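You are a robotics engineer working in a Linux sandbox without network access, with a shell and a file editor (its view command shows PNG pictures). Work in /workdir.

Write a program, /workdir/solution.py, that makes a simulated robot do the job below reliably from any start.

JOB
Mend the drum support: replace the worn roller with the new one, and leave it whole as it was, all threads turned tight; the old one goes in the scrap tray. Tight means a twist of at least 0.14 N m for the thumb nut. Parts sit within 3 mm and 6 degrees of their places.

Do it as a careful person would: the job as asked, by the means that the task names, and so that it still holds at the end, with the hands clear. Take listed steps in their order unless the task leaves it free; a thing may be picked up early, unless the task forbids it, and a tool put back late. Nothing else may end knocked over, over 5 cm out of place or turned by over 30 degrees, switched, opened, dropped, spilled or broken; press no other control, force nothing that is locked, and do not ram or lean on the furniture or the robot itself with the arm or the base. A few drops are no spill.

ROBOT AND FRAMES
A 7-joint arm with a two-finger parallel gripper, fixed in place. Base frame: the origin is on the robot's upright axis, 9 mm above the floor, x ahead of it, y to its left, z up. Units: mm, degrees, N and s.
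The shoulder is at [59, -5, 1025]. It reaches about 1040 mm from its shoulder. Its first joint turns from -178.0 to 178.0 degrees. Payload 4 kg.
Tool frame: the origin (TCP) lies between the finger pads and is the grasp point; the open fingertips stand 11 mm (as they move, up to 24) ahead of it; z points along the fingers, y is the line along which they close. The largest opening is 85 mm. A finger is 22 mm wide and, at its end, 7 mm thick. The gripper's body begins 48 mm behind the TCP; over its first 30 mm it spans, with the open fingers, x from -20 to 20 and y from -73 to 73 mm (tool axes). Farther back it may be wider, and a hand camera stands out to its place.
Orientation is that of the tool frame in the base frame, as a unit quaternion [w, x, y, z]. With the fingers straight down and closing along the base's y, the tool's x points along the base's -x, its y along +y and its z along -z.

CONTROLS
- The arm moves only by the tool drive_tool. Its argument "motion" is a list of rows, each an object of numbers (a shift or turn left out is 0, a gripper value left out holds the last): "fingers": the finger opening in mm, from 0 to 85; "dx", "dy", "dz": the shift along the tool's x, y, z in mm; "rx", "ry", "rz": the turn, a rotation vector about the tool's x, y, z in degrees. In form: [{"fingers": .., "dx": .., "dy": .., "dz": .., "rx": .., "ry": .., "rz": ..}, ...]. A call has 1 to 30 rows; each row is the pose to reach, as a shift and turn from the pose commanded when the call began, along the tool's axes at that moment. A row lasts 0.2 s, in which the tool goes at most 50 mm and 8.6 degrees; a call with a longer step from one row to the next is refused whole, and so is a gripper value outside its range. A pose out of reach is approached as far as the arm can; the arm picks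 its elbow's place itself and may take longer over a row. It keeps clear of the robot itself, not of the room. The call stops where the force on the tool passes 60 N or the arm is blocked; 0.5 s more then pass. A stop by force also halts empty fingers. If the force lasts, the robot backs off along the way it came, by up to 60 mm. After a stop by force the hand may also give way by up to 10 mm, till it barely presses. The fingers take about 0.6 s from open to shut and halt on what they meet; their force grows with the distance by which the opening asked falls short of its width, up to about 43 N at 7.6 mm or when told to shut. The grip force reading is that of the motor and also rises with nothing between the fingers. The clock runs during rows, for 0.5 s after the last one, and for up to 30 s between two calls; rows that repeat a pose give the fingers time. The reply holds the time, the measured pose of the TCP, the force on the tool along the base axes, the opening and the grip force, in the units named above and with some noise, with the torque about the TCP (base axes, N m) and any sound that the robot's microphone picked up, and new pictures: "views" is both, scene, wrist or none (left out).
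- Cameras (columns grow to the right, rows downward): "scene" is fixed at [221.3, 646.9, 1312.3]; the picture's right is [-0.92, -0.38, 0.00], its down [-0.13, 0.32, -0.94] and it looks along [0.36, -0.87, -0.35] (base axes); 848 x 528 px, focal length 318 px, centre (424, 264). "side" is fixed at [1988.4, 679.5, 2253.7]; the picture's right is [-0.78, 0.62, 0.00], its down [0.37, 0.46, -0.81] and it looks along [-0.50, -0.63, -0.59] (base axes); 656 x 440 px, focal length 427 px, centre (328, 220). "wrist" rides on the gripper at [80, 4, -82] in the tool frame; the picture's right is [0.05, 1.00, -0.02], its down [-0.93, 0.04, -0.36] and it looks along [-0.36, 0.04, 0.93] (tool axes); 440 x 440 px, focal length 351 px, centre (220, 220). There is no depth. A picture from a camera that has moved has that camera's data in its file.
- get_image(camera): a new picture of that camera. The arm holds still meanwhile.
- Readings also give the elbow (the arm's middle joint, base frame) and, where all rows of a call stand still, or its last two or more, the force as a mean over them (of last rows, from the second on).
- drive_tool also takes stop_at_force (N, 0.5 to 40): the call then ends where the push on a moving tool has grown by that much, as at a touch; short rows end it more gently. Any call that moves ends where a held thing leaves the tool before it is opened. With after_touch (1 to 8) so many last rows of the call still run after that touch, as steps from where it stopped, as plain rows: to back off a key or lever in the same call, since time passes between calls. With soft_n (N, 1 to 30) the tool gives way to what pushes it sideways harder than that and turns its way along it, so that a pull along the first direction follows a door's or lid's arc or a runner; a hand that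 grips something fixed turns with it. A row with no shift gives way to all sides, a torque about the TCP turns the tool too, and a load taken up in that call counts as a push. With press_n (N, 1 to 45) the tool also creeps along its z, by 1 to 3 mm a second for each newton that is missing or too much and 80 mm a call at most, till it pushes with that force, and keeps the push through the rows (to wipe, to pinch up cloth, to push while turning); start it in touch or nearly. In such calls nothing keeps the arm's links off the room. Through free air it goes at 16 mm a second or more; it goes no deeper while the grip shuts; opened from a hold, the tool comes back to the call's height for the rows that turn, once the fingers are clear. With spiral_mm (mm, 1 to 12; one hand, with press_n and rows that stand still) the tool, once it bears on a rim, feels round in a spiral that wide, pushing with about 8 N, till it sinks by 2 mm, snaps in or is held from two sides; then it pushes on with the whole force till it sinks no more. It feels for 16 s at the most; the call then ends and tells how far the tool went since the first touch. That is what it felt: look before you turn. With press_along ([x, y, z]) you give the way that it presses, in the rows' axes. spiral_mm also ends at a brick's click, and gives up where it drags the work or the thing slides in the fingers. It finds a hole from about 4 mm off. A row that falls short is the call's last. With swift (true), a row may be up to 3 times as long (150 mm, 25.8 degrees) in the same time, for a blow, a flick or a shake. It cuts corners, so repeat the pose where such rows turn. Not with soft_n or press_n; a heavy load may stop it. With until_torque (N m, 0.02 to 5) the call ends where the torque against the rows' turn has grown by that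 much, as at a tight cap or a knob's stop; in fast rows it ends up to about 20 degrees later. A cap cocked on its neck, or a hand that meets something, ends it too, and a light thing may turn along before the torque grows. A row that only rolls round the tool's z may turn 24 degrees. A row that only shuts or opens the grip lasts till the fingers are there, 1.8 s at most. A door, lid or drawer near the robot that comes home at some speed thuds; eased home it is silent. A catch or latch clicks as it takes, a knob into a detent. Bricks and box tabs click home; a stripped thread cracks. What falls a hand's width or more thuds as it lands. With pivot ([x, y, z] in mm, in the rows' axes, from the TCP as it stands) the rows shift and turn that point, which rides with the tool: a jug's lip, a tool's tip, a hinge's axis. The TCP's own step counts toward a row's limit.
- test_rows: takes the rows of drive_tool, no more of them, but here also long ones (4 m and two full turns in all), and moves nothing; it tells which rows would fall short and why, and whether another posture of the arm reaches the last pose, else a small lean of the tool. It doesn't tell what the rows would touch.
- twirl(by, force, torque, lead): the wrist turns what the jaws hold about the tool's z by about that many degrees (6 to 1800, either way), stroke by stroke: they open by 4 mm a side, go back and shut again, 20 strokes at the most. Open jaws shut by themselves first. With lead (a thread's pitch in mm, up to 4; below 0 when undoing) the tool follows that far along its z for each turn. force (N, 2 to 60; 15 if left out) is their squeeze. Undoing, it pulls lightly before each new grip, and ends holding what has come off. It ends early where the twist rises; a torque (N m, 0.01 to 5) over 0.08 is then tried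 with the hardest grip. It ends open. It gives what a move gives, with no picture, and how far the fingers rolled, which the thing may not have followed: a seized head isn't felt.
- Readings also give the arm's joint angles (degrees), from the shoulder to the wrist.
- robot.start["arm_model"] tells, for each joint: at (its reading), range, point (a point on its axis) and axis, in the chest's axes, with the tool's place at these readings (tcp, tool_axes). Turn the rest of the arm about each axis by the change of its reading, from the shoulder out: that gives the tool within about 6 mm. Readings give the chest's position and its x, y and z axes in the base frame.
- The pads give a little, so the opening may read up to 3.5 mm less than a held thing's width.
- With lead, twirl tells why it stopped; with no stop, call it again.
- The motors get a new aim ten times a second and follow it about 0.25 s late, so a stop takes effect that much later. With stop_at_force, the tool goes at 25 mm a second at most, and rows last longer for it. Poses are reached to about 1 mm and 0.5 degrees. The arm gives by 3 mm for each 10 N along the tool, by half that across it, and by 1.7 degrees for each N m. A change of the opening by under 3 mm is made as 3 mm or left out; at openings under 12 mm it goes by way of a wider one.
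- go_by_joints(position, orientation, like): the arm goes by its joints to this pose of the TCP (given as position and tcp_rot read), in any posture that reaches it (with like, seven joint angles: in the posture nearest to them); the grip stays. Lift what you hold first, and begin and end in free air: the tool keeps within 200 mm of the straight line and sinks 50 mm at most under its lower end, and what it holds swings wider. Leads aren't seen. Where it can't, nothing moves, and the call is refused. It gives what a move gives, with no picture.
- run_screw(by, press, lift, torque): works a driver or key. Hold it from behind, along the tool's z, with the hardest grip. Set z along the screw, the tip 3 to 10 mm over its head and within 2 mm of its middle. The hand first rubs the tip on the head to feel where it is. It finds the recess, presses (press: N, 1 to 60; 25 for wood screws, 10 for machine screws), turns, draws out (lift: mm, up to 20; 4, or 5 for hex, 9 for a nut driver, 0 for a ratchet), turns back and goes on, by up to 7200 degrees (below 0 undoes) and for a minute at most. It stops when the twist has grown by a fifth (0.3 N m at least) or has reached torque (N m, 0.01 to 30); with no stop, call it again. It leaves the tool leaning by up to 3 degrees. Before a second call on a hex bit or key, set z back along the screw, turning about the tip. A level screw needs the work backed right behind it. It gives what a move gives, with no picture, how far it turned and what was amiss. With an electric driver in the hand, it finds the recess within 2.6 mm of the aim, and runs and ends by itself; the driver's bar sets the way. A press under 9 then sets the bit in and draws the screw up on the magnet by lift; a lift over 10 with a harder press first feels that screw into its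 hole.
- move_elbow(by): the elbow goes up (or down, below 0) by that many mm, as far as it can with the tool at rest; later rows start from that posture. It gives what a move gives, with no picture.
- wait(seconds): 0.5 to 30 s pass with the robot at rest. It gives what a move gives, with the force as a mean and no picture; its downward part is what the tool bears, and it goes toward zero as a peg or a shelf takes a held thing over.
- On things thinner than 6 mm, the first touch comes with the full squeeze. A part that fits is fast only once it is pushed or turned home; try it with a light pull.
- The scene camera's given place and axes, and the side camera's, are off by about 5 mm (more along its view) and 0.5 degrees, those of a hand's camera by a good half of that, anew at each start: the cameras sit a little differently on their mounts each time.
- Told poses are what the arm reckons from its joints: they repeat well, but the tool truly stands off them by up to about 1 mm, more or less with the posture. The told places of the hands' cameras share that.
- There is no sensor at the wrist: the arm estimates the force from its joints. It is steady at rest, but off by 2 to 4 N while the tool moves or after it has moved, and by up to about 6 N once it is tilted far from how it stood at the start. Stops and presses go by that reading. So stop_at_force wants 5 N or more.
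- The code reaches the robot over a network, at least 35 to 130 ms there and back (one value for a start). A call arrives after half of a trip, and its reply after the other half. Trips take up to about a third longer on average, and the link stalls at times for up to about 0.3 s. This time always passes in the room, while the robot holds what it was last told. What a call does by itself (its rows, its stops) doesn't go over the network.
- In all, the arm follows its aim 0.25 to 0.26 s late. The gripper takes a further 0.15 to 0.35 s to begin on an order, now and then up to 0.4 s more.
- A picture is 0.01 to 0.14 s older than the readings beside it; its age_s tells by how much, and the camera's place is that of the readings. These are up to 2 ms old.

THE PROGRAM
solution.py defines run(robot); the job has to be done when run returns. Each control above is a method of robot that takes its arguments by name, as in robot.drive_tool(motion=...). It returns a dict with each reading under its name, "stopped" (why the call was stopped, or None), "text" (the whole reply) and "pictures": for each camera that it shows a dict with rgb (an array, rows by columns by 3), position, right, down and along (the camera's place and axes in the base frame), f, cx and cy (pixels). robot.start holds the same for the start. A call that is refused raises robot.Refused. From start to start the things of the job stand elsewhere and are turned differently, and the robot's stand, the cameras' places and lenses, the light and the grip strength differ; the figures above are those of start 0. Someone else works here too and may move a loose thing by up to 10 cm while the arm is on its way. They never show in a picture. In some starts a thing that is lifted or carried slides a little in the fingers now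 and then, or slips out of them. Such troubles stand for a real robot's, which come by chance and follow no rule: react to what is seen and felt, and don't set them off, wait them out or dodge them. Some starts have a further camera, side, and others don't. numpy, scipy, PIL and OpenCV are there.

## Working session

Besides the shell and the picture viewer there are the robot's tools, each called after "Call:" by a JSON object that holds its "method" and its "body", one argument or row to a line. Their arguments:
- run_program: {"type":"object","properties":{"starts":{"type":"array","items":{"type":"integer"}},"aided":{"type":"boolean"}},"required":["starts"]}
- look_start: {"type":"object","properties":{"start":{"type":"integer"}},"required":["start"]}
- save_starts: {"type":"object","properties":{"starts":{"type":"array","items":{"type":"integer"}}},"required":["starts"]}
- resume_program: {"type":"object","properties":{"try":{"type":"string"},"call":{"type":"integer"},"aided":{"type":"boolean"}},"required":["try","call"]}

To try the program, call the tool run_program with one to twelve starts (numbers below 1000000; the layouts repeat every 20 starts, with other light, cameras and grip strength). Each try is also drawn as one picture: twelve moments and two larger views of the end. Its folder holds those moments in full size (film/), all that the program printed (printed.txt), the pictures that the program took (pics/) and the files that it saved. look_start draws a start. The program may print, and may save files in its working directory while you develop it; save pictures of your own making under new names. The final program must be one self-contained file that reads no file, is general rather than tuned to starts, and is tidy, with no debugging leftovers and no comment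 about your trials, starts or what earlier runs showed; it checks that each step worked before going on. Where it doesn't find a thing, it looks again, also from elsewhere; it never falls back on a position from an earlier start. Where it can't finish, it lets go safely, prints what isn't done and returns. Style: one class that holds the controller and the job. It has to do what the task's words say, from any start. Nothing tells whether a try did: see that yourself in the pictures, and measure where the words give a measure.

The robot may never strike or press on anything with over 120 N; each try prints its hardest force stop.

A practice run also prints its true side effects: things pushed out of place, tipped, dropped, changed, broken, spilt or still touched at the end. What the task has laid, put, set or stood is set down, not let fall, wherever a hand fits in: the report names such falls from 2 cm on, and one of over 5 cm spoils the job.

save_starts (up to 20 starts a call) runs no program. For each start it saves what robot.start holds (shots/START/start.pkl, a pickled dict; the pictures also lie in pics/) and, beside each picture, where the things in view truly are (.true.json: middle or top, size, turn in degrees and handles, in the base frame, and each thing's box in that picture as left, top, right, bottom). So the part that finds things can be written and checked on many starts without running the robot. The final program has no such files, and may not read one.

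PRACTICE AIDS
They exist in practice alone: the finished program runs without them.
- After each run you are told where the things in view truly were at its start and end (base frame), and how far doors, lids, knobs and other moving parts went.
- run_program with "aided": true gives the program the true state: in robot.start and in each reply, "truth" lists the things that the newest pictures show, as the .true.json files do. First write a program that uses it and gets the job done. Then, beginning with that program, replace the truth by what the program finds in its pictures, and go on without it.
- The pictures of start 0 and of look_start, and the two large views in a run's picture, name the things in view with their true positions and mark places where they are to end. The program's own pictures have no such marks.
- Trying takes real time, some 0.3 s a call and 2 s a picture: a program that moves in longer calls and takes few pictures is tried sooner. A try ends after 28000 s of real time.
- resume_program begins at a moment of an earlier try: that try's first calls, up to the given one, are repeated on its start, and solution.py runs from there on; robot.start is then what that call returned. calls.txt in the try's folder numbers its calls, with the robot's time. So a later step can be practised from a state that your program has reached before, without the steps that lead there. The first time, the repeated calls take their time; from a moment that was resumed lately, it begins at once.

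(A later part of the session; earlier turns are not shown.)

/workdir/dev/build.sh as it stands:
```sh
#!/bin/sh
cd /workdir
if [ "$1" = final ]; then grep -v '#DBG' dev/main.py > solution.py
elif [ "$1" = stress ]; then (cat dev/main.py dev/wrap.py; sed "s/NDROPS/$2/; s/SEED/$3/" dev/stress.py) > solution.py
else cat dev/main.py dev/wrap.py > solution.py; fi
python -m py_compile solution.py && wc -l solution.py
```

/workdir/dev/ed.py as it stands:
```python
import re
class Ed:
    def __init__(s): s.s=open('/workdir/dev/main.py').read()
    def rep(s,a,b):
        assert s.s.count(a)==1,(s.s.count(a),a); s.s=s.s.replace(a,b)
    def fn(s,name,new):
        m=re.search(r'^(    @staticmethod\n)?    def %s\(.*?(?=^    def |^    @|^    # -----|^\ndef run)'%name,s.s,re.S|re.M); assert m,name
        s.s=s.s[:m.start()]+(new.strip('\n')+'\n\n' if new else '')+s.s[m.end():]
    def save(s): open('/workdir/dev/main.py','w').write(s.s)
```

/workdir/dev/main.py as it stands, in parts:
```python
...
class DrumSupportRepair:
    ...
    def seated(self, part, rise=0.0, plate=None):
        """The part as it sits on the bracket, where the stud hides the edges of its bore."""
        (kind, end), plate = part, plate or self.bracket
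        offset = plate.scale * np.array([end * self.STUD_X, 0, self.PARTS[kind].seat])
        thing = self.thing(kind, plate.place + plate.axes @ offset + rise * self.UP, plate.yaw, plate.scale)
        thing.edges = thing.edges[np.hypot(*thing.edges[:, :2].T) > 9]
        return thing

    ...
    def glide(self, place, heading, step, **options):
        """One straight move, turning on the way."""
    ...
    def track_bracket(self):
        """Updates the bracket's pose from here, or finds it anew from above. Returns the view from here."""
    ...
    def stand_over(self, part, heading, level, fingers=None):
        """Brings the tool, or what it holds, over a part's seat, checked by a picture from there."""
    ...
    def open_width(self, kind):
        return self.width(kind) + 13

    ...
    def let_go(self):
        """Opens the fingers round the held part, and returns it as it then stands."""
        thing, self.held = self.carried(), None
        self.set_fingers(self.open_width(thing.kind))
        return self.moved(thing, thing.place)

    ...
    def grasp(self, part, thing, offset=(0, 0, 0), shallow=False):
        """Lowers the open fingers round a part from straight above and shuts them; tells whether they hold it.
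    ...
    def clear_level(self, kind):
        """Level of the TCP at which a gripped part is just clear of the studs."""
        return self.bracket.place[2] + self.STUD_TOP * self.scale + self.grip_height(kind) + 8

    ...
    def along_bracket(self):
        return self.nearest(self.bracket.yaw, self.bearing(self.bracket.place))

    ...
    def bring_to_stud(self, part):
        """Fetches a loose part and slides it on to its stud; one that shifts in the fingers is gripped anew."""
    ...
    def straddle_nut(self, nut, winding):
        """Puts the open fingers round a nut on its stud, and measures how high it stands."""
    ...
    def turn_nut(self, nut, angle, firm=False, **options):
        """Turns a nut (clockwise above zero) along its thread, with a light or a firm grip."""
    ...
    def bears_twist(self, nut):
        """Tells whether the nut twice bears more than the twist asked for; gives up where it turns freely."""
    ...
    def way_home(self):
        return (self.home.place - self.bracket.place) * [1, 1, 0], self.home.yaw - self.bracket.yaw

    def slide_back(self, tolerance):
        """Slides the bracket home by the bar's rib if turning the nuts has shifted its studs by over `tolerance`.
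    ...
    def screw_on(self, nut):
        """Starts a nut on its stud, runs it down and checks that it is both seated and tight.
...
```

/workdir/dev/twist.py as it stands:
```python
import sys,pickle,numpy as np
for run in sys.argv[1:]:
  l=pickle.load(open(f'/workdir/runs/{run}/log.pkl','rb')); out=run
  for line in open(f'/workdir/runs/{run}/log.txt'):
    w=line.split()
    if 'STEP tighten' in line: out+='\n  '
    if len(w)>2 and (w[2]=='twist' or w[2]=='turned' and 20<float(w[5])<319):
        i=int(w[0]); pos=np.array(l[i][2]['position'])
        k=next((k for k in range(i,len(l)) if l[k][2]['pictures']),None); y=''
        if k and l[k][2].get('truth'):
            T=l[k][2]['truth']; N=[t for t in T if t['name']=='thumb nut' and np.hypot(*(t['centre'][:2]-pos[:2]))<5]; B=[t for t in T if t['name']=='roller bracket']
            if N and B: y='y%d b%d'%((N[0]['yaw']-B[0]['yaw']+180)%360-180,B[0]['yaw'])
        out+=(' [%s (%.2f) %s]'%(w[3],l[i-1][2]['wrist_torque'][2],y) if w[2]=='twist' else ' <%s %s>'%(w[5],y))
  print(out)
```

```bash
cd /workdir && cat > /tmp/e.py <<'E'
import sys; sys.path.insert(0,'/workdir/dev')
from ed import Ed
e=Ed()
e.fn('slide_back','''    def slide_back(self, tolerance):
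        """Slides the bracket home by the bar's rib if turning the nuts has shifted its studs by over `tolerance`.

        Arm, pads and bar give before the bracket moves, so the hand goes that much farther.
        """
        bar = ('bar', 0)
        for give in (3, 4, 5):
            self.track_bracket()
            shift, turn = self.way_home()
            self.log(' off home', shift, turn)  #DBG
            if np.linalg.norm(shift) + self.STUD_X * abs(np.radians(turn)) < tolerance:
                return
            self.stand_over(bar, self.along_bracket(), self.clear_level('bar'), self.open_width('bar'))
            if self.grasp(bar, self.seated(bar)):
                shift, turn = self.way_home()
                push = shift * (1 + give / max(np.linalg.norm(shift), 1))
                if self.glide(self.place + push, self.heading + turn, 2, stop_at_force=15):
                    self.bracket = self.home
                self.log(' slid', self.reply['wrist_force'], self.reply['stopped'])  #DBG
                self.let_go()
            self.rise()
''')
e.fn('screw_on','''    def screw_on(self, nut):
        """Starts a nut on its stud, runs it down and checks that it is both seated and tight.

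        The bracket is loose, so the strokes near the seat are slow and end as soon as the twist grows.
        """
        self.bring_to_stud(nut)
        if self.held and np.hypot(*self.held.place[:2]) > 2:
            self.let_go()
        fast, slow = dict(angle=2 * self.SWING, until_torque=0.38), dict(angle=180, step=12, until_torque=0.22)
        may_be_down, before = False, np.inf
        for _ in range(36):
            if not self.held:
                self.straddle_nut(nut, self.SWING)
            rise = self.mounted[nut]
            if may_be_down:
                tight = self.bears_twist(nut)
                self.slide_back(tolerance=25)
                if tight:
                    self.rise()
                    return
                may_be_down, before = False, np.inf
            else:
                turned = self.turn_nut(nut, press=0.8, **(fast if rise > 2.2 else slow))
                self.let_go()
                stuck = not turned or rise > before - 0.2
                may_be_down, before = rise < (4 if stuck else 1.1), rise
        raise RuntimeError('a thumb nut could not be tightened')
''')
e.save()
E
python /tmp/e.py; diff dev/main_v20.py dev/main.py | grep -c '^[<>]'; sh dev/build.sh
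```

```text
28
1469 solution.py
```

Call:
{"method": "run_program", "body": {
  "starts": [1615,3606,73,74,75,76,77,78,79,80],
  "aided": true
}}

```text
start 1615: the program ran to its end; ended at 909 s after 577 calls; force stops 0; side effects: none; picture: runs/032_start1615/film.png
truly, at the start (base frame, mm): roller bracket middle [505.0, 276.0, 788.0], turned -66.0 degrees; new roller middle [345.0, 458.0, 762.0], turned 160.0 degrees; spacer middle [478.0, 337.0, 797.0], turned -66.0 degrees; new roller middle [532.0, 216.0, 779.0], turned -66.0 degrees; spacer middle [532.0, 216.0, 797.0], turned -66.0 degrees; keeper bar middle [505.0, 276.0, 813.0], turned -66.0 degrees; thumb nut middle [478.0, 337.0, 819.0], turned -51.0 degrees; thumb nut middle [532.0, 216.0, 818.0], turned -66.0 degrees; worn roller middle [478.0, 337.0, 779.0], turned -66.0 degrees; scrap top [695.0, 116.0, 756.0], turned -170.0 degrees; dryer roller parts board middle [542.0, 291.0, 747.0], turned -50.0 degrees; scrap tray middle [695.0, 116.0, 766.0], turned -170.0 degrees
truly, at the end (base frame, mm): roller bracket middle [503.0, 275.0, 788.0], turned -66.0 degrees; new roller middle [477.0, 335.0, 779.0], turned -146.0 degrees; spacer middle [477.0, 336.0, 797.0], turned -34.0 degrees; new roller middle [530.0, 214.0, 779.0], turned -66.0 degrees; spacer middle [530.0, 214.0, 797.0], turned -66.0 degrees; keeper bar middle [502.0, 275.0, 813.0], turned -66.0 degrees; thumb nut middle [476.0, 335.0, 818.0], turned 11.0 degrees; thumb nut middle [530.0, 214.0, 818.0], turned 29.0 degrees; worn roller middle [696.0, 117.0, 766.0], turned -80.0 degrees; scrap top [696.0, 116.0, 756.0], turned -170.0 degrees; scrap tray middle [696.0, 116.0, 766.0], turned -170.0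 degrees; dryer roller parts board middle [542.0, 291.0, 747.0], turned -50.0 degrees; drum support leaflet middle [733.0, 447.0, 876.0], turned -50.0 degrees
The roller is replaced, both nuts are tight and the worn roller is in the tray.

start 3606: the program ran to its end; ended at 978 s after 688 calls; force stops 0; side effects: none; picture: runs/032_start3606/film.png
truly, at the start (base frame, mm): roller bracket middle [472.0, 406.0, 774.0], turned -51.0 degrees; new roller middle [320.0, 533.0, 749.0], turned 142.0 degrees; spacer middle [430.0, 458.0, 783.0], turned -51.0 degrees; new roller middle [513.0, 355.0, 766.0], turned -51.0 degrees; spacer middle [513.0, 355.0, 783.0], turned -51.0 degrees; keeper bar middle [472.0, 406.0, 800.0], turned -51.0 degrees; thumb nut middle [430.0, 458.0, 806.0], turned 145.0 degrees; thumb nut middle [513.0, 355.0, 806.0], turned 149.0 degrees; worn roller middle [430.0, 458.0, 766.0], turned -51.0 degrees; scrap top [676.0, 175.0, 742.0], turned -164.0 degrees
truly, at the end (base frame, mm): roller bracket middle [475.0, 407.0, 774.0], turned -50.0 degrees; new roller middle [433.0, 458.0, 766.0], turned -148.0 degrees; spacer middle [433.0, 458.0, 783.0], turned -53.0 degrees; new roller middle [517.0, 357.0, 766.0], turned -50.0 degrees; keeper bar middle [475.0, 406.0, 800.0], turned -50.0 degrees; thumb nut middle [432.0, 458.0, 804.0], turned -14.0 degrees; thumb nut middle [517.0, 356.0, 804.0], turned -144.0 degrees; worn roller middle [677.0, 175.0, 752.0], turned -74.0 degrees; scrap top [676.0, 176.0, 742.0], turned -164.0 degrees; scrap tray middle [676.0, 176.0, 752.0], turned -164.0 degrees; dryer roller parts board middle [501.0, 346.0, 734.0], turned -46.0 degrees; drum support leaflet middle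 [695.0, 512.0, 862.0], turned -45.0 degrees
The bar slipped out of the fingers.
The roller is replaced, both nuts are tight and the worn roller is in the tray.

start 73: the program ran to its end; ended at 871 s after 582 calls; force stops 0; side effects: none; picture: runs/032_start73/film.png
truly, at the start (base frame, mm): roller bracket middle [568.0, 170.0, 782.0], turned -46.0 degrees; new roller middle [451.0, 378.0, 756.0], turned -1.0 degrees; spacer middle [522.0, 218.0, 791.0], turned -46.0 degrees; new roller middle [614.0, 123.0, 773.0], turned -46.0 degrees; spacer middle [614.0, 123.0, 791.0], turned -46.0 degrees; keeper bar middle [568.0, 170.0, 807.0], turned -46.0 degrees; thumb nut middle [522.0, 218.0, 812.0], turned -136.0 degrees; thumb nut middle [614.0, 123.0, 811.0], turned -46.0 degrees; worn roller middle [522.0, 218.0, 773.0], turned -46.0 degrees; scrap top [719.0, 4.0, 750.0], turned 87.0 degrees
truly, at the end (base frame, mm): roller bracket middle [568.0, 173.0, 782.0], turned -46.0 degrees; new roller middle [522.0, 220.0, 773.0], turned 112.0 degrees; spacer middle [522.0, 220.0, 791.0], turned -60.0 degrees; new roller middle [614.0, 126.0, 773.0], turned -46.0 degrees; spacer middle [614.0, 126.0, 791.0], turned -46.0 degrees; keeper bar middle [568.0, 172.0, 807.0], turned -46.0 degrees; thumb nut middle [522.0, 220.0, 811.0], turned 123.0 degrees; thumb nut middle [614.0, 126.0, 811.0], turned 113.0 degrees; worn roller middle [717.0, 3.0, 760.0], turned -93.0 degrees; scrap top [719.0, 4.0, 750.0], turned 87.0 degrees; scrap tray middle [719.0, 4.0, 760.0], turned 87.0 degrees; dryer roller parts board middle [542.0, 194.0, 742.0], turned -46.0 degrees; drum support leaflet middle [724.0, 366.0, 870.0], turned -51.0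 degrees
The new roller has shifted in the fingers or would not go on; it is gripped anew.
The roller is replaced, both nuts are tight and the worn roller is in the tray.

start 74: the program ran to its end; ended at 926 s after 574 calls; force stops 0; side effects: none; picture: runs/032_start74/film.png
truly, at the start (base frame, mm): roller bracket middle [434.0, 304.0, 782.0], turned -48.0 degrees; new roller middle [274.0, 453.0, 757.0], turned 107.0 degrees; spacer middle [390.0, 352.0, 791.0], turned -48.0 degrees; new roller middle [478.0, 256.0, 773.0], turned -48.0 degrees; spacer middle [478.0, 256.0, 791.0], turned -48.0 degrees; keeper bar middle [434.0, 304.0, 807.0], turned -48.0 degrees; thumb nut middle [390.0, 352.0, 811.0], turned -48.0 degrees; thumb nut middle [478.0, 256.0, 813.0], turned -38.0 degrees; worn roller middle [390.0, 352.0, 773.0], turned -48.0 degrees; scrap top [638.0, 181.0, 750.0], turned -143.0 degrees; scrap tray middle [638.0, 181.0, 760.0], turned -143.0 degrees; dryer roller parts board middle [460.0, 340.0, 742.0], turned -43.0 degrees
truly, at the end (base frame, mm): roller bracket middle [434.0, 303.0, 782.0], turned -49.0 degrees; new roller middle [391.0, 352.0, 773.0], turned 178.0 degrees; spacer middle [391.0, 352.0, 791.0], turned -36.0 degrees; new roller middle [477.0, 255.0, 773.0], turned -48.0 degrees; spacer middle [477.0, 255.0, 791.0], turned -49.0 degrees; keeper bar middle [433.0, 303.0, 807.0], turned -49.0 degrees; thumb nut middle [391.0, 352.0, 811.0], turned 160.0 degrees; thumb nut middle [477.0, 255.0, 811.0], turned -48.0 degrees; worn roller middle [640.0, 182.0, 760.0], turned -53.0 degrees; scrap top [639.0, 181.0, 750.0], turned -143.0 degrees; scrap tray middle [639.0, 181.0, 760.0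], turned -143.0 degrees; dryer roller parts board middle [461.0, 340.0, 742.0], turned -43.0 degrees; drum support leaflet middle [650.0, 541.0, 870.0], turned -44.0 degrees
The roller is replaced, both nuts are tight and the worn roller is in the tray.

start 75: the program ran to its end; ended at 1106 s after 716 calls; force stops 0; side effects: none; picture: runs/032_start75/film.png
truly, at the start (base frame, mm): roller bracket middle [505.0, 276.0, 788.0], turned -66.0 degrees; new roller middle [345.0, 458.0, 762.0], turned 160.0 degrees; spacer middle [478.0, 337.0, 797.0], turned -66.0 degrees; new roller middle [532.0, 216.0, 779.0], turned -66.0 degrees; spacer middle [532.0, 216.0, 797.0], turned -66.0 degrees; keeper bar middle [505.0, 276.0, 813.0], turned -66.0 degrees; thumb nut middle [478.0, 337.0, 819.0], turned -51.0 degrees; thumb nut middle [532.0, 216.0, 818.0], turned -66.0 degrees; worn roller middle [478.0, 337.0, 779.0], turned -66.0 degrees; scrap top [695.0, 116.0, 756.0], turned -170.0 degrees; dryer roller parts board middle [542.0, 291.0, 747.0], turned -50.0 degrees; scrap tray middle [695.0, 116.0, 766.0], turned -170.0 degrees; drum support leaflet middle [734.0, 447.0, 876.0], turned -50.0 degrees
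truly, at the end (base frame, mm): roller bracket middle [504.0, 277.0, 788.0], turned -66.0 degrees; new roller middle [478.0, 337.0, 779.0], turned -146.0 degrees; spacer middle [478.0, 338.0, 797.0], turned -68.0 degrees; new roller middle [531.0, 217.0, 779.0], turned -66.0 degrees; keeper bar middle [506.0, 277.0, 813.0], turned -66.0 degrees; thumb nut middle [477.0, 338.0, 818.0], turned 24.0 degrees; thumb nut middle [531.0, 217.0, 818.0], turned -122.0 degrees; worn roller middle [695.0, 117.0, 766.0], turned -80.0 degrees; scrap top [696.0, 116.0, 756.0], turned -170.0 degrees; scrap tray middle [696.0, 116.0, 766.0], turned -170.0 degrees; dryer roller parts board middle [542.0, 291.0, 747.0], turned -50.0 degrees; drum support leaflet middle [734.0, 447.0, 876.0], turned -50.0 degrees
The nut has shifted in the fingers or would not go on; it is gripped anew.
The roller is replaced, both nuts are tight and the worn roller is in the tray.

start 76: the program ran to its end; ended at 881 s after 570 calls; force stops 0; side effects: none; picture: runs/032_start76/film.png
truly, at the start (base frame, mm): roller bracket middle [468.0, 229.0, 782.0], turned -49.0 degrees; new roller middle [242.0, 470.0, 756.0], turned 179.0 degrees; new roller middle [512.0, 178.0, 773.0], turned -49.0 degrees; keeper bar middle [468.0, 229.0, 808.0], turned -49.0 degrees; thumb nut middle [423.0, 280.0, 814.0], turned -50.0 degrees; thumb nut middle [512.0, 178.0, 813.0], turned 107.0 degrees; worn roller middle [423.0, 280.0, 773.0], turned -49.0 degrees; scrap top [637.0, 120.0, 749.0], turned 161.0 degrees; dryer roller parts board middle [476.0, 276.0, 741.0], turned -47.0 degrees
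truly, at the end (base frame, mm): roller bracket middle [468.0, 231.0, 782.0], turned -49.0 degrees; new roller middle [424.0, 282.0, 773.0], turned -110.0 degrees; new roller middle [513.0, 180.0, 773.0], turned -49.0 degrees; keeper bar middle [469.0, 231.0, 808.0], turned -49.0 degrees; thumb nut middle [424.0, 282.0, 813.0], turned 43.0 degrees; thumb nut middle [513.0, 180.0, 813.0], turned 45.0 degrees; worn roller middle [635.0, 119.0, 760.0], turned -109.0 degrees; scrap top [638.0, 121.0, 749.0], turned 161.0 degrees; scrap tray middle [638.0, 121.0, 760.0], turned 161.0 degrees; dryer roller parts board middle [476.0, 276.0, 741.0], turned -47.0 degrees; drum support leaflet middle [670.0, 466.0, 870.0], turned -43.0 degrees
The bar slipped out of the fingers.
The nut has shifted in the fingers or would not go on; it is gripped anew.
The nut has shifted in the fingers or would not go on; it is gripped anew.
The roller is replaced, both nuts are tight and the worn roller is in the tray.

start 77: the program ran to its end; ended at 893 s after 565 calls; force stops 0; side effects: none; picture: runs/032_start77/film.png
truly, at the start (base frame, mm): roller bracket middle [522.0, 249.0, 778.0], turned -61.0 degrees; new roller middle [339.0, 481.0, 752.0], turned -57.0 degrees; spacer middle [490.0, 308.0, 787.0], turned -61.0 degrees; new roller middle [555.0, 190.0, 769.0], turned -61.0 degrees; keeper bar middle [522.0, 249.0, 804.0], turned -61.0 degrees; thumb nut middle [490.0, 308.0, 808.0], turned -61.0 degrees; thumb nut middle [555.0, 190.0, 811.0], turned -73.0 degrees; worn roller middle [490.0, 308.0, 769.0], turned -61.0 degrees; scrap top [699.0, 79.0, 745.0], turned -69.0 degrees
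truly, at the end (base frame, mm): roller bracket middle [523.0, 247.0, 778.0], turned -61.0 degrees; new roller middle [490.0, 307.0, 769.0], turned -60.0 degrees; new roller middle [555.0, 189.0, 769.0], turned -61.0 degrees; spacer middle [555.0, 189.0, 787.0], turned -61.0 degrees; keeper bar middle [523.0, 249.0, 804.0], turned -61.0 degrees; thumb nut middle [490.0, 306.0, 808.0], turned 115.0 degrees; thumb nut middle [556.0, 188.0, 808.0], turned -167.0 degrees; worn roller middle [698.0, 80.0, 756.0], turned -70.0 degrees; scrap top [699.0, 80.0, 745.0], turned -69.0 degrees; scrap tray middle [699.0, 80.0, 756.0], turned -69.0 degrees; dryer roller parts board middle [505.0, 249.0, 737.0], turned -42.0 degrees; drum support leaflet middle [661.0, 453.0, 865.0], turned -44.0 degrees
The spacer has shifted in the fingers or would not go on; it is gripped anew.
The nut has shifted in the fingers or would not go on; it is gripped anew.
The roller is replaced, both nuts are tight and the worn roller is in the tray.

start 78: the program ran to its end; ended at 768 s after 468 calls; force stops 0; side effects: none; picture: runs/032_start78/film.png
truly, at the start (base frame, mm): roller bracket middle [522.0, 223.0, 789.0], turned -58.0 degrees; new roller middle [346.0, 485.0, 763.0], turned -81.0 degrees; spacer middle [486.0, 279.0, 799.0], turned -58.0 degrees; new roller middle [558.0, 166.0, 781.0], turned -58.0 degrees; spacer middle [558.0, 166.0, 799.0], turned -58.0 degrees; keeper bar middle [522.0, 223.0, 815.0], turned -58.0 degrees; thumb nut middle [486.0, 279.0, 820.0], turned -40.0 degrees; thumb nut middle [558.0, 166.0, 819.0], turned -58.0 degrees; worn roller middle [486.0, 279.0, 781.0], turned -58.0 degrees; scrap top [715.0, 91.0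, 757.0], turned 173.0 degrees; dryer roller parts board middle [539.0, 260.0, 749.0], turned -51.0 degrees; scrap tray middle [715.0, 91.0, 767.0], turned 173.0 degrees
truly, at the end (base frame, mm): roller bracket middle [523.0, 223.0, 789.0], turned -58.0 degrees; new roller middle [487.0, 279.0, 781.0], turned -19.0 degrees; spacer middle [487.0, 279.0, 799.0], turned -71.0 degrees; new roller middle [559.0, 167.0, 781.0], turned -58.0 degrees; spacer middle [559.0, 167.0, 799.0], turned -58.0 degrees; keeper bar middle [522.0, 223.0, 815.0], turned -58.0 degrees; thumb nut middle [487.0, 279.0, 819.0], turned -116.0 degrees; thumb nut middle [559.0, 167.0, 819.0], turned 156.0 degrees; worn roller middle [716.0, 91.0, 767.0], turned -98.0 degrees; scrap top [715.0, 91.0, 757.0], turned 173.0 degrees; scrap tray middle [715.0, 91.0, 767.0], turned 173.0 degrees; dryer roller parts board middle [540.0, 260.0, 749.0], turned -51.0 degrees; drum support leaflet middle [732.0, 418.0, 877.0], turned -54.0 degrees
The roller is replaced, both nuts are tight and the worn roller is in the tray.

start 79: the program ran to its end; ended at 980 s after 581 calls; force stops 0; side effects: none; picture: runs/032_start79/film.png
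truly, at the start (base frame, mm): roller bracket middle [638.0, 97.0, 773.0], turned -42.0 degrees; new roller middle [423.0, 219.0, 747.0], turned -165.0 degrees; spacer middle [587.0, 143.0, 783.0], turned -42.0 degrees; new roller middle [689.0, 50.0, 764.0], turned -42.0 degrees; spacer middle [689.0, 50.0, 783.0], turned -42.0 degrees; keeper bar middle [638.0, 97.0, 800.0], turned -42.0 degrees; thumb nut middle [587.0, 143.0, 805.0], turned -42.0 degrees; thumb nut middle [689.0, 50.0, 806.0], turned 2.0 degrees; worn roller middle [587.0, 143.0, 764.0], turned -42.0 degrees; scrap top [789.0, -52.0, 740.0], turned -139.0 degrees; dryer roller parts board middle [603.0, 112.0, 732.0], turned -50.0 degrees
truly, at the end (base frame, mm): roller bracket middle [638.0, 97.0, 773.0], turned -42.0 degrees; new roller middle [586.0, 143.0, 764.0], turned -60.0 degrees; spacer middle [586.0, 143.0, 783.0], turned -153.0 degrees; new roller middle [689.0, 50.0, 764.0], turned -42.0 degrees; keeper bar middle [636.0, 96.0, 800.0], turned -42.0 degrees; thumb nut middle [586.0, 143.0, 805.0], turned -166.0 degrees; thumb nut middle [689.0, 50.0, 805.0], turned 34.0 degrees; worn roller middle [788.0, -54.0, 751.0], turned -49.0 degrees; scrap top [788.0, -53.0, 740.0], turned -139.0 degrees; scrap tray middle [788.0, -53.0, 750.0], turned -139.0 degrees; dryer roller parts board middle [604.0, 112.0, 732.0], turned -50.0 degrees; drum support leaflet middle [798.0, 281.0, 860.0], turned -56.0 degrees
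The roller is replaced, both nuts are tight and the worn roller is in the tray.

start 80: the program ran to its end; ended at 980 s after 622 calls; force stops 0; side effects: none; picture: runs/032_start80/film.png
truly, at the start (base frame, mm): roller bracket middle [528.0, 172.0, 772.0], turned -56.0 degrees; new roller middle [678.0, 144.0, 745.0], turned -113.0 degrees; spacer middle [489.0, 230.0, 782.0], turned -56.0 degrees; new roller middle [567.0, 115.0, 763.0], turned -56.0 degrees; spacer middle [567.0, 115.0, 782.0], turned -56.0 degrees; keeper bar middle [528.0, 172.0, 799.0], turned -56.0 degrees; thumb nut middle [489.0, 230.0, 803.0], turned -56.0 degrees; thumb nut middle [567.0, 115.0, 804.0], turned -168.0 degrees; worn roller middle [489.0, 230.0, 763.0], turned -56.0 degrees; scrap top [731.0, -9.0, 738.0], turned -47.0 degrees; dryer roller parts board middle [565.0, 190.0, 730.0], turned -52.0 degrees; scrap tray middle [731.0, -9.0, 748.0], turned -47.0 degrees; drum support leaflet middle [762.0, 377.0, 858.0], turned -49.0 degrees
truly, at the end (base frame, mm): roller bracket middle [528.0, 173.0, 772.0], turned -55.0 degrees; new roller middle [489.0, 230.0, 763.0], turned 111.0 degrees; spacer middle [488.0, 230.0, 782.0], turned -80.0 degrees; new roller middle [568.0, 117.0, 763.0], turned -55.0 degrees; spacer middle [568.0, 117.0, 782.0], turned -55.0 degrees; keeper bar middle [528.0, 172.0, 799.0], turned -55.0 degrees; thumb nut middle [489.0, 230.0, 803.0], turned 160.0 degrees; thumb nut middle [568.0, 116.0, 803.0], turned -24.0 degrees; worn roller middle [731.0, -9.0, 749.0], turned -47.0 degrees; scrap top [731.0, -9.0, 738.0], turned -47.0 degrees; scrap tray middle [731.0, -9.0, 748.0], turned -47.0 degrees;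 dryer roller parts board middle [565.0, 190.0, 730.0], turned -52.0 degrees; drum support leaflet middle [762.0, 377.0, 858.0], turned -49.0 degrees
The new roller has shifted in the fingers or would not go on; it is gripped anew.
The roller is replaced, both nuts are tight and the worn roller is in the tray.
```

```bash
cd /workdir && cp dev/final_v20.py solution.py; python dev/twist.py $(ls runs | grep ^032) | sed -e 's/<300.00 y[-0-9]* b[-0-9]*>/./g' -e 's/ b-[0-9]*//g' -e 's/ ([-0-9.]*)//g' -e 's/\. /./g' | cut -c1-420; for d in runs/032*; do echo $d $(sed -n '/STEP put the support/,$p' $d/log.txt | grep 'off home' | sed 's/.*off home//'); done | cut -c10-200
```

```text
032_start1615 [-0.08 y-77] [0.10 y-46]
   ........[0.20 y77] [0.32 y77]
   ........[0.28 y96] [0.10 y96] [0.16 y96] [0.25 y96]
032_start3606
   ....<114.32 y85> [0.01 y63] [0.02 y63] <180.00 y-116> [0.07 y-149] [0.00 y-149] [0.02 y-149] <37.31 y173> [0.03 y151] [0.02 y151] <180.00 y-29> [0.02 y-51] [0.00 y-51] <67.36 y-118> [0.04 y-140] [-0.01 y-140] <180.00 y49> [0.20 y37] [0.39 y37]
   ....<179.96 y-111> [0.01 y-132] [0.03 y-132] [0.00 y-166] [0.00 y-166] <180.00 y11> <180.00 y-169> [0.02 y169] [0.02 y169] <29.97 y140> [0.02 y117] [0.01 y117] <180.00 y-62> [0.12 y-94] [0.16 y-94] [0.17 y-94] [0.28 y-94]
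032_start73 [-0.02 y-60] [0.05 y-155]
   .....<43.53 y160> [0.02 y138] [0.01 y138] <180.00 y-39> <157.84 y168> [0.48 y169] [0.33 y169]
   .....<180.00 y13> <40.39 y-27> [0.01 y-49] [0.00 y-49] <85.34 y-134> [0.03 y-156] [0.03 y-156] <69.35 y159> [0.52 y159] [0.26 y159]
032_start74 [0.14 y-75]
   .......<180.00 y76> <180.00 y-104> [0.03 y-126] [0.03 y-126] <38.46 y-143> [0.19 y-151] [0.41 y-151]
   .......<180.00 y-118> <180.00 y62> <43.29 y19> [0.14 y0] [0.13 y0] [0.25 y0] [0.12 y0] [0.07 y0] [0.30 y0]
032_start75 [-0.02 y-60] [0.00 y-44]
   ......<180.00 y174> <180.00 y-5> <180.00 y175> [0.01 y153] [0.01 y153] [-0.02 y120] [0.01 y120] [0.36 y90] [0.04 y90] [0.41 y90]
   ......<47.32 y147> [-0.05 y125] [0.01 y125] <31.34 y93> [0.03 y72] [0.01 y72] [0.00 y42] [0.01 y42] <180.00 y-138> <180.00 y42> <27.51 y15> [0.03 y-7] [0.02 y-7] <32.26 y-44> [0.25 y-56] [0.38 y-56]
032_start76 [0.03 y94] [-0.01 y-59]
   .....<180.00 y-173> <180.00 y7> <180.00 y-173> [0.00 y164] [0.00 y164] <95.46 y92> [0.34 y92] [0.22 y92]
   ......<180.00 y-113> <162.80 y100> [-0.01 y94] [0.26 y94] [0.32 y94]
032_start77 [0.02 y-73]
   ......<180.00 y78> <180.00 y-102> [0.00 y-124] [0.03 y-124] <77.64 y-180> [0.21 y176] [0.20 y176]
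   ......<180.00 y154> <180.00 y-26> <76.98 y-103> [0.22 y-106] [0.27 y-106]
032_start78 [0.02 y-61] [0.08 y-47]
   .....<180.00 y161> <180.00 y-19> [0.02 y-59] [0.10 y-59] [0.18 y-59] [0.35 y-59]
   .....<180.00 y59> <180.00 y-121> [0.09 y-147] [0.22 y-147] [0.38 y-147]
032_start79 [-0.08 y-18] [0.02 y-60]
   .......<180.00 y11> [0.01 y-31] [0.01 y-31] <180.00 y-124> [-0.01 y-124] [0.63 y-124] [0.20 y-124]
   .......<180.00 y-148> <180.00 y76> [0.02 y76] [0.35 y76] [0.16 y76] [0.12 y76] [0.36 y76]
032_start80 [0.03 y-172] [0.06 y-56]
   ......<180.00 y35> [0.01 y13] [0.01 y13] [-0.01 y-18] [0.02 y-18] <113.19 y-135> [0.25 y-145] [0.15 y-145] [0.26 y-145]
   ......<180.00 y-144> <135.40 y81> [0.01 y59] [0.02 y59] [0.17 y31] [0.24 y31]
start1615 [-13.88 1.74 -0. ] -2.13 [ 1.06 0.23 -0. ] 0.48
start3606 [ 5.82 -14.37 0. ] -3.05 [-0.89 0.92 0. ] -0.89
start73 [ 4.97 -7.5 0. ] -0.15 [-0.17 -1.61 0. ] -0.20
start74 [-2.64 -2. 0. ] 1.38 [-0.06 0.78 0. ] 0.92
start75 [ 5.75 -5.16 0. ] 0.26 [ 1.25 -0.89 0. ] 0.26
start76 [-0.67 -1.92 0. ] 0.04
start77 [-0.44 2.2 0. ] -0.39 [-0.03 1.36 0. ] -0.34
start78 [-1.85 -1.15 0. ] -0.45 [-0.75 -0.45 0. ] -0.09
start79 [-2.72 -0.36 0. ] -0.90 [ 0.81 -0.28 0. ] -0.46
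start80 [-1.35 -1.89 0. ] -0.42 [-0.23 -0.49 0. ] -0.56
```

```bash
cd /workdir && cp dev/main.py dev/main_v21.py && sh dev/build.sh final && cp solution.py dev/final_v21.py && grep -n -i -e 'self.log' -e 'DBG' -e 'truth' -e 'open(' solution.py; awk 'length>120' solution.py
```

```text
1402 solution.py
```

Call:
{"method": "run_program", "body": {
  "starts": [4010,4111,4212,4313,4414,4515,4616,4717,4818,4919]
}}

```text
start 4010: the program ran to its end; ended at 853 s after 541 calls; force stops 0; side effects: none; picture: runs/033_start4010/film.png
truly, at the start (base frame, mm): roller bracket middle [243.0, 513.0, 772.0], turned 6.0 degrees; new roller middle [37.0, 586.0, 746.0], turned -7.0 degrees; spacer middle [177.0, 505.0, 782.0], turned 6.0 degrees; new roller middle [310.0, 520.0, 764.0], turned 6.0 degrees; keeper bar middle [243.0, 513.0, 798.0], turned 6.0 degrees; thumb nut middle [177.0, 505.0, 804.0], turned 83.0 degrees; thumb nut middle [310.0, 520.0, 804.0], turned 44.0 degrees; worn roller middle [177.0, 505.0, 764.0], turned 6.0 degrees; scrap top [469.0, 528.0, 740.0], turned 153.0 degrees; small orange t-shirt middle [-377.0, 645.0, 757.0], its own corners (two of the hem, then the upper outer ends) [[-365.0, 613.0, 736.0], [-359.0, 639.0, 728.0], [-292.0, 705.0, 728.0], [-477.0, 616.0, 728.0]], the middle of its top edge [-395.0, 688.0, 729.0], 21% lying open
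truly, at the end (base frame, mm): roller bracket middle [243.0, 513.0, 772.0], turned 6.0 degrees; new roller middle [177.0, 506.0, 764.0], turned -121.0 degrees; spacer middle [177.0, 505.0, 782.0], turned 12.0 degrees; new roller middle [310.0, 520.0, 764.0], turned 6.0 degrees; keeper bar middle [242.0, 513.0, 798.0], turned 6.0 degrees; thumb nut middle [176.0, 506.0, 803.0], turned 81.0 degrees; thumb nut middle [310.0, 521.0, 803.0], turned 25.0 degrees; worn roller middle [468.0, 529.0, 750.0], turned -27.0 degrees; scrap top [469.0, 528.0, 740.0], turned 153.0 degrees; scrap tray middle [469.0, 528.0, 750.0], turned 153.0 degrees; dryer roller parts board middle [219.0, 501.0, 731.0], turned 1.0 degrees; drum support leaflet middle [166.0, 764.0, 860.0], turned -5.0 degrees
The roller is replaced, both nuts are tight and the worn roller is in the tray.

start 4111: the program ran to its end; ended at 999 s after 665 calls; force stops 0; side effects: none; picture: runs/033_start4111/film.png
truly, at the start (base frame, mm): roller bracket middle [487.0, 302.0, 771.0], turned -58.0 degrees; new roller middle [367.0, 459.0, 745.0], turned -4.0 degrees; new roller middle [524.0, 245.0, 762.0], turned -58.0 degrees; keeper bar middle [487.0, 302.0, 797.0], turned -58.0 degrees; thumb nut middle [451.0, 360.0, 801.0], turned -58.0 degrees; thumb nut middle [524.0, 245.0, 803.0], turned 37.0 degrees; worn roller middle [451.0, 360.0, 762.0], turned -58.0 degrees; scrap top [656.0, 75.0, 738.0], turned 124.0 degrees; scrap tray middle [656.0, 75.0, 747.0], turned 124.0 degrees; dryer roller parts board middle [485.0, 262.0, 730.0], turned -47.0 degrees
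truly, at the end (base frame, mm): roller bracket middle [489.0, 302.0, 771.0], turned -58.0 degrees; new roller middle [453.0, 359.0, 762.0], turned 14.0 degrees; new roller middle [525.0, 245.0, 762.0], turned -58.0 degrees; spacer middle [525.0, 245.0, 781.0], turned -58.0 degrees; keeper bar middle [487.0, 302.0, 797.0], turned -58.0 degrees; thumb nut middle [452.0, 359.0, 801.0], turned 78.0 degrees; thumb nut middle [525.0, 244.0, 801.0], turned 135.0 degrees; worn roller middle [658.0, 76.0, 748.0], turned -56.0 degrees; scrap top [657.0, 76.0, 738.0], turned 124.0 degrees; scrap tray middle [657.0, 76.0, 747.0], turned 124.0 degrees; dryer roller parts board middle [486.0, 262.0, 730.0], turned -47.0 degrees; drum support leaflet middle [683.0, 462.0, 858.0], turned -49.0 degrees
The nut has shifted in the fingers or would not go on; it is gripped anew.
The roller is replaced, both nuts are tight and the worn roller is in the tray.

start 4212: the program ran to its end; ended at 997 s after 621 calls; force stops 0; side effects: none; picture: runs/033_start4212/film.png
truly, at the start (base frame, mm): roller bracket middle [584.0, 338.0, 787.0], turned -35.0 degrees; new roller middle [375.0, 367.0, 760.0], turned -139.0 degrees; spacer middle [527.0, 377.0, 797.0], turned -35.0 degrees; new roller middle [640.0, 298.0, 778.0], turned -35.0 degrees; spacer middle [640.0, 298.0, 797.0], turned -35.0 degrees; keeper bar middle [584.0, 338.0, 814.0], turned -35.0 degrees; thumb nut middle [527.0, 377.0, 818.0], turned 59.0 degrees; thumb nut middle [640.0, 298.0, 820.0], turned 93.0 degrees; worn roller middle [527.0, 377.0, 778.0], turned -35.0 degrees; scrap top [743.0, 179.0, 754.0], turned -30.0 degrees; dryer roller parts board middle [594.0, 254.0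, 745.0], turned -43.0 degrees; scrap tray middle [743.0, 179.0, 764.0], turned -30.0 degrees
truly, at the end (base frame, mm): roller bracket middle [585.0, 337.0, 787.0], turned -35.0 degrees; new roller middle [529.0, 376.0, 778.0], turned 110.0 degrees; spacer middle [529.0, 376.0, 797.0], turned -55.0 degrees; new roller middle [641.0, 297.0, 778.0], turned -35.0 degrees; spacer middle [641.0, 297.0, 797.0], turned -35.0 degrees; keeper bar middle [584.0, 337.0, 814.0], turned -35.0 degrees; thumb nut middle [528.0, 376.0, 818.0], turned -168.0 degrees; thumb nut middle [642.0, 297.0, 818.0], turned 106.0 degrees; worn roller middle [744.0, 179.0, 765.0], turned -30.0 degrees; scrap top [744.0, 180.0, 754.0], turned -30.0 degrees; scrap tray middle [744.0, 180.0, 764.0], turned -30.0 degrees; dryer roller parts board middle [595.0, 254.0, 745.0], turned -43.0 degrees; drum support leaflet middle [780.0, 485.0, 874.0], turned -33.0 degrees
The nut slipped out of the fingers.
The nut has shifted in the fingers or would not go on; it is gripped anew.
The nut has shifted in the fingers or would not go on; it is gripped anew.
The roller is replaced, both nuts are tight and the worn roller is in the tray.

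start 4313: the program ran to its end; ended at 449 s after 250 calls; force stops 0; side effects: none; picture: runs/033_start4313/film.png
truly, at the start (base frame, mm): roller bracket middle [568.0, 170.0, 782.0], turned -46.0 degrees; new roller middle [451.0, 378.0, 756.0], turned -1.0 degrees; spacer middle [522.0, 217.0, 791.0], turned -46.0 degrees; new roller middle [614.0, 123.0, 773.0], turned -46.0 degrees; spacer middle [614.0, 123.0, 791.0], turned -46.0 degrees; keeper bar middle [568.0, 170.0, 807.0], turned -46.0 degrees; thumb nut middle [522.0, 217.0, 812.0], turned -136.0 degrees; thumb nut middle [614.0, 123.0, 811.0], turned -46.0 degrees; worn roller middle [522.0, 217.0, 773.0], turned -46.0 degrees; scrap top [719.0, 3.0, 750.0], turned 87.0 degrees; dryer roller parts board middle [542.0, 193.0, 742.0], turned -46.0 degrees; drum support leaflet middle [724.0, 366.0, 870.0], turned -51.0 degrees
truly, at the end (base frame, mm): roller bracket middle [566.0, 171.0, 782.0], turned -46.0 degrees; new roller middle [451.0, 378.0, 756.0], turned -1.0 degrees; spacer middle [520.0, 218.0, 791.0], turned -46.0 degrees; new roller middle [612.0, 124.0, 773.0], turned -46.0 degrees; spacer middle [612.0, 124.0, 791.0], turned -46.0 degrees; keeper bar middle [566.0, 171.0, 807.0], turned -46.0 degrees; thumb nut middle [520.0, 218.0, 818.0], turned -145.0 degrees; thumb nut middle [617.0, 2.0, 754.0], turned 103.0 degrees; worn roller middle [520.0, 218.0, 773.0], turned -46.0 degrees; scrap top [719.0, 3.0, 750.0], turned 87.0 degrees; dryer roller parts board middle [542.0, 193.0, 742.0], turned -46.0 degrees; drum support leaflet middle [724.0, 366.0, 870.0], turned -51.0 degrees; scrap tray middle [719.0, 3.0, 760.0], turned 87.0 degrees
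The nut slipped out of the fingers.
Stopped: the nut was not found. Not done: undo the second nut, take off the bar, take off the spacer, scrap the worn roller, fit the new roller, refit the spacer, refit the bar, tighten the first nut, tighten the second nut, put the support back where it stood, see that the worn roller is still in the tray.

start 4414: the program ran to its end; ended at 916 s after 599 calls; force stops 0; side effects: none; picture: runs/033_start4414/film.png
truly, at the start (base frame, mm): roller bracket middle [434.0, 304.0, 782.0], turned -48.0 degrees; new roller middle [274.0, 453.0, 757.0], turned 107.0 degrees; spacer middle [390.0, 352.0, 791.0], turned -48.0 degrees; new roller middle [478.0, 256.0, 773.0], turned -48.0 degrees; spacer middle [478.0, 256.0, 791.0], turned -48.0 degrees; keeper bar middle [434.0, 304.0, 807.0], turned -48.0 degrees; thumb nut middle [390.0, 352.0, 811.0], turned -48.0 degrees; thumb nut middle [478.0, 256.0, 813.0], turned -38.0 degrees; worn roller middle [390.0, 352.0, 773.0], turned -48.0 degrees; scrap top [638.0, 181.0, 750.0], turned -143.0 degrees; scrap tray middle [638.0, 181.0, 760.0], turned -143.0 degrees
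truly, at the end (base frame, mm): roller bracket middle [434.0, 304.0, 782.0], turned -48.0 degrees; new roller middle [391.0, 352.0, 773.0], turned 179.0 degrees; spacer middle [391.0, 352.0, 791.0], turned -34.0 degrees; new roller middle [478.0, 255.0, 773.0], turned -48.0 degrees; spacer middle [478.0, 255.0, 791.0], turned -48.0 degrees; keeper bar middle [435.0, 302.0, 807.0], turned -48.0 degrees; thumb nut middle [391.0, 352.0, 811.0], turned 156.0 degrees; thumb nut middle [478.0, 255.0, 811.0], turned -31.0 degrees; worn roller middle [639.0, 182.0, 760.0], turned -53.0 degrees; scrap top [638.0, 181.0, 750.0], turned -143.0 degrees; scrap tray middle [638.0, 181.0, 760.0], turned -143.0 degrees; dryer roller parts board middle [460.0, 340.0, 742.0], turned -43.0 degrees; drum support leaflet middle [650.0, 541.0, 870.0], turned -44.0 degrees
The roller is replaced, both nuts are tight and the worn roller is in the tray.

start 4515: the program ran to its end; ended at 918 s after 555 calls; force stops 0; side effects: none; picture: runs/033_start4515/film.png
truly, at the start (base frame, mm): roller bracket middle [505.0, 276.0, 788.0], turned -66.0 degrees; new roller middle [345.0, 458.0, 762.0], turned 160.0 degrees; spacer middle [478.0, 337.0, 797.0], turned -66.0 degrees; new roller middle [532.0, 216.0, 779.0], turned -66.0 degrees; spacer middle [532.0, 216.0, 797.0], turned -66.0 degrees; keeper bar middle [505.0, 276.0, 813.0], turned -66.0 degrees; thumb nut middle [478.0, 337.0, 819.0], turned -51.0 degrees; thumb nut middle [532.0, 216.0, 818.0], turned -66.0 degrees; worn roller middle [478.0, 337.0, 779.0], turned -66.0 degrees; scrap top [695.0, 116.0, 756.0], turned -170.0 degrees; scrap tray middle [695.0, 116.0, 766.0], turned -170.0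 degrees
truly, at the end (base frame, mm): roller bracket middle [505.0, 276.0, 788.0], turned -66.0 degrees; new roller middle [478.0, 336.0, 779.0], turned -146.0 degrees; spacer middle [478.0, 336.0, 797.0], turned -56.0 degrees; new roller middle [532.0, 216.0, 779.0], turned -66.0 degrees; spacer middle [532.0, 216.0, 797.0], turned -66.0 degrees; keeper bar middle [505.0, 277.0, 813.0], turned -66.0 degrees; thumb nut middle [478.0, 337.0, 818.0], turned 44.0 degrees; thumb nut middle [532.0, 215.0, 818.0], turned -164.0 degrees; worn roller middle [694.0, 114.0, 766.0], turned -80.0 degrees; scrap top [695.0, 116.0, 756.0], turned -170.0 degrees; scrap tray middle [695.0, 116.0, 766.0], turned -170.0 degrees; dryer roller parts board middle [542.0, 291.0, 747.0], turned -50.0 degrees; drum support leaflet middle [733.0, 447.0, 876.0], turned -50.0 degrees
The roller is replaced, both nuts are tight and the worn roller is in the tray.

start 4616: the program ran to its end; ended at 797 s after 508 calls; force stops 0; side effects: none; picture: runs/033_start4616/film.png
truly, at the start (base frame, mm): roller bracket middle [467.0, 229.0, 782.0], turned -49.0 degrees; new roller middle [242.0, 470.0, 756.0], turned 179.0 degrees; new roller middle [512.0, 178.0, 773.0], turned -49.0 degrees; spacer middle [512.0, 178.0, 792.0], turned -49.0 degrees; keeper bar middle [467.0, 229.0, 808.0], turned -49.0 degrees; thumb nut middle [423.0, 280.0, 814.0], turned -50.0 degrees; thumb nut middle [512.0, 178.0, 813.0], turned 107.0 degrees; worn roller middle [423.0, 280.0, 773.0], turned -49.0 degrees; scrap top [637.0, 120.0, 749.0], turned 161.0 degrees; scrap tray middle [637.0, 120.0, 760.0], turned 161.0 degrees
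truly, at the end (base frame, mm): roller bracket middle [466.0, 229.0, 782.0], turned -50.0 degrees; new roller middle [422.0, 280.0, 773.0], turned -111.0 degrees; new roller middle [510.0, 177.0, 773.0], turned -50.0 degrees; keeper bar middle [467.0, 230.0, 808.0], turned -50.0 degrees; thumb nut middle [422.0, 280.0, 813.0], turned 24.0 degrees; thumb nut middle [510.0, 177.0, 813.0], turned 99.0 degrees; worn roller middle [639.0, 121.0, 760.0], turned 161.0 degrees; scrap top [637.0, 120.0, 749.0], turned 161.0 degrees; scrap tray middle [637.0, 120.0, 760.0], turned 161.0 degrees; dryer roller parts board middle [476.0, 276.0, 741.0], turned -47.0 degrees; drum support leaflet middle [670.0, 466.0, 870.0], turned -43.0 degrees
The roller is replaced, both nuts are tight and the worn roller is in the tray.

start 4717: the program ran to its end; ended at 857 s after 535 calls; force stops 0; side effects: none; picture: runs/033_start4717/film.png
truly, at the start (base frame, mm): roller bracket middle [522.0, 249.0, 778.0], turned -61.0 degrees; new roller middle [339.0, 481.0, 752.0], turned -57.0 degrees; spacer middle [490.0, 308.0, 787.0], turned -61.0 degrees; new roller middle [555.0, 190.0, 769.0], turned -61.0 degrees; spacer middle [555.0, 190.0, 787.0], turned -61.0 degrees; keeper bar middle [522.0, 249.0, 804.0], turned -61.0 degrees; thumb nut middle [490.0, 308.0, 808.0], turned -61.0 degrees; thumb nut middle [555.0, 190.0, 811.0], turned -73.0 degrees; worn roller middle [490.0, 308.0, 769.0], turned -61.0 degrees; scrap top [699.0, 79.0, 745.0], turned -69.0 degrees; dryer roller parts board middle [505.0, 249.0, 737.0], turned -42.0 degrees; drum support leaflet middle [661.0, 453.0, 865.0], turned -44.0 degrees
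truly, at the end (base frame, mm): roller bracket middle [524.0, 247.0, 778.0], turned -62.0 degrees; new roller middle [492.0, 307.0, 769.0], turned -60.0 degrees; spacer middle [492.0, 307.0, 787.0], turned -64.0 degrees; new roller middle [556.0, 188.0, 769.0], turned -62.0 degrees; spacer middle [556.0, 188.0, 787.0], turned -62.0 degrees; keeper bar middle [523.0, 248.0, 804.0], turned -62.0 degrees; thumb nut middle [492.0, 307.0, 808.0], turned 115.0 degrees; thumb nut middle [556.0, 188.0, 808.0], turned -168.0 degrees; worn roller middle [699.0, 80.0, 756.0], turned -70.0 degrees; scrap top [699.0, 79.0, 745.0], turned -69.0 degrees; scrap tray middle [699.0, 79.0, 756.0], turned -69.0 degrees; dryer roller parts board middle [505.0, 249.0, 737.0], turned -42.0 degrees; drum support leaflet middle [661.0, 453.0, 865.0], turned -44.0 degrees
The roller is replaced, both nuts are tight and the worn roller is in the tray.

start 4818: the program ran to its end; ended at 816 s after 518 calls; force stops 0; side effects: none; picture: runs/033_start4818/film.png
truly, at the start (base frame, mm): roller bracket middle [522.0, 223.0, 789.0], turned -58.0 degrees; new roller middle [346.0, 485.0, 763.0], turned -81.0 degrees; spacer middle [486.0, 279.0, 799.0], turned -58.0 degrees; new roller middle [558.0, 166.0, 781.0], turned -58.0 degrees; spacer middle [558.0, 166.0, 799.0], turned -58.0 degrees; keeper bar middle [522.0, 223.0, 815.0], turned -58.0 degrees; thumb nut middle [486.0, 279.0, 820.0], turned -40.0 degrees; thumb nut middle [558.0, 166.0, 819.0], turned -58.0 degrees; worn roller middle [486.0, 279.0, 781.0], turned -58.0 degrees; scrap top [715.0, 91.0, 757.0], turned 173.0 degrees; dryer roller parts board middle [539.0, 260.0, 749.0], turned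 -51.0 degrees; scrap tray middle [715.0, 91.0, 767.0], turned 173.0 degrees
truly, at the end (base frame, mm): roller bracket middle [522.0, 222.0, 789.0], turned -58.0 degrees; new roller middle [487.0, 278.0, 781.0], turned -19.0 degrees; spacer middle [487.0, 278.0, 799.0], turned -71.0 degrees; new roller middle [558.0, 165.0, 781.0], turned -58.0 degrees; spacer middle [558.0, 165.0, 799.0], turned -58.0 degrees; keeper bar middle [523.0, 221.0, 815.0], turned -58.0 degrees; thumb nut middle [487.0, 278.0, 819.0], turned -117.0 degrees; thumb nut middle [558.0, 165.0, 819.0], turned 155.0 degrees; worn roller middle [715.0, 91.0, 767.0], turned -98.0 degrees; scrap top [715.0, 92.0, 757.0], turned 173.0 degrees; scrap tray middle [715.0, 92.0, 767.0], turned 173.0 degrees; dryer roller parts board middle [539.0, 260.0, 749.0], turned -51.0 degrees; drum support leaflet middle [732.0, 418.0, 877.0], turned -54.0 degrees
The roller is replaced, both nuts are tight and the worn roller is in the tray.

start 4919: the program ran to its end; ended at 1041 s after 663 calls; force stops 0; side effects: none; picture: runs/033_start4919/film.png
truly, at the start (base frame, mm): roller bracket middle [638.0, 96.0, 773.0], turned -42.0 degrees; new roller middle [423.0, 218.0, 747.0], turned -165.0 degrees; spacer middle [587.0, 143.0, 783.0], turned -42.0 degrees; new roller middle [689.0, 50.0, 764.0], turned -42.0 degrees; spacer middle [689.0, 50.0, 783.0], turned -42.0 degrees; keeper bar middle [638.0, 96.0, 800.0], turned -42.0 degrees; thumb nut middle [587.0, 143.0, 805.0], turned -42.0 degrees; thumb nut middle [689.0, 50.0, 806.0], turned 2.0 degrees; worn roller middle [587.0, 143.0, 764.0], turned -42.0 degrees; scrap top [789.0, -52.0, 740.0], turned -139.0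 degrees; small orange t-shirt middle [332.0, 657.0, 758.0], its own corners (two of the hem, then the upper outer ends) [[315.0, 627.0, 736.0], [339.0, 639.0, 729.0], [432.0, 631.0, 728.0], [245.0, 714.0, 729.0]], the middle of its top edge [353.0, 698.0, 729.0], 21% lying open; dryer roller parts board middle [604.0, 112.0, 732.0], turned -50.0 degrees
truly, at the end (base frame, mm): roller bracket middle [638.0, 97.0, 773.0], turned -42.0 degrees; new roller middle [586.0, 143.0, 764.0], turned -57.0 degrees; spacer middle [586.0, 143.0, 783.0], turned -143.0 degrees; new roller middle [689.0, 51.0, 764.0], turned -42.0 degrees; spacer middle [689.0, 51.0, 783.0], turned -42.0 degrees; keeper bar middle [637.0, 97.0, 800.0], turned -42.0 degrees; thumb nut middle [586.0, 143.0, 805.0], turned -166.0 degrees; thumb nut middle [689.0, 50.0, 805.0], turned 140.0 degrees; worn roller middle [787.0, -54.0, 751.0], turned -49.0 degrees; scrap top [788.0, -53.0, 740.0], turned -139.0 degrees; scrap tray middle [788.0, -53.0, 750.0], turned -139.0 degrees; dryer roller parts board middle [604.0, 112.0, 732.0], turned -50.0 degrees; drum support leaflet middle [798.0, 281.0, 860.0], turned -56.0 degrees
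The spacer has shifted in the fingers or would not go on; it is gripped anew.
The roller is replaced, both nuts are tight and the worn roller is in the tray.
```

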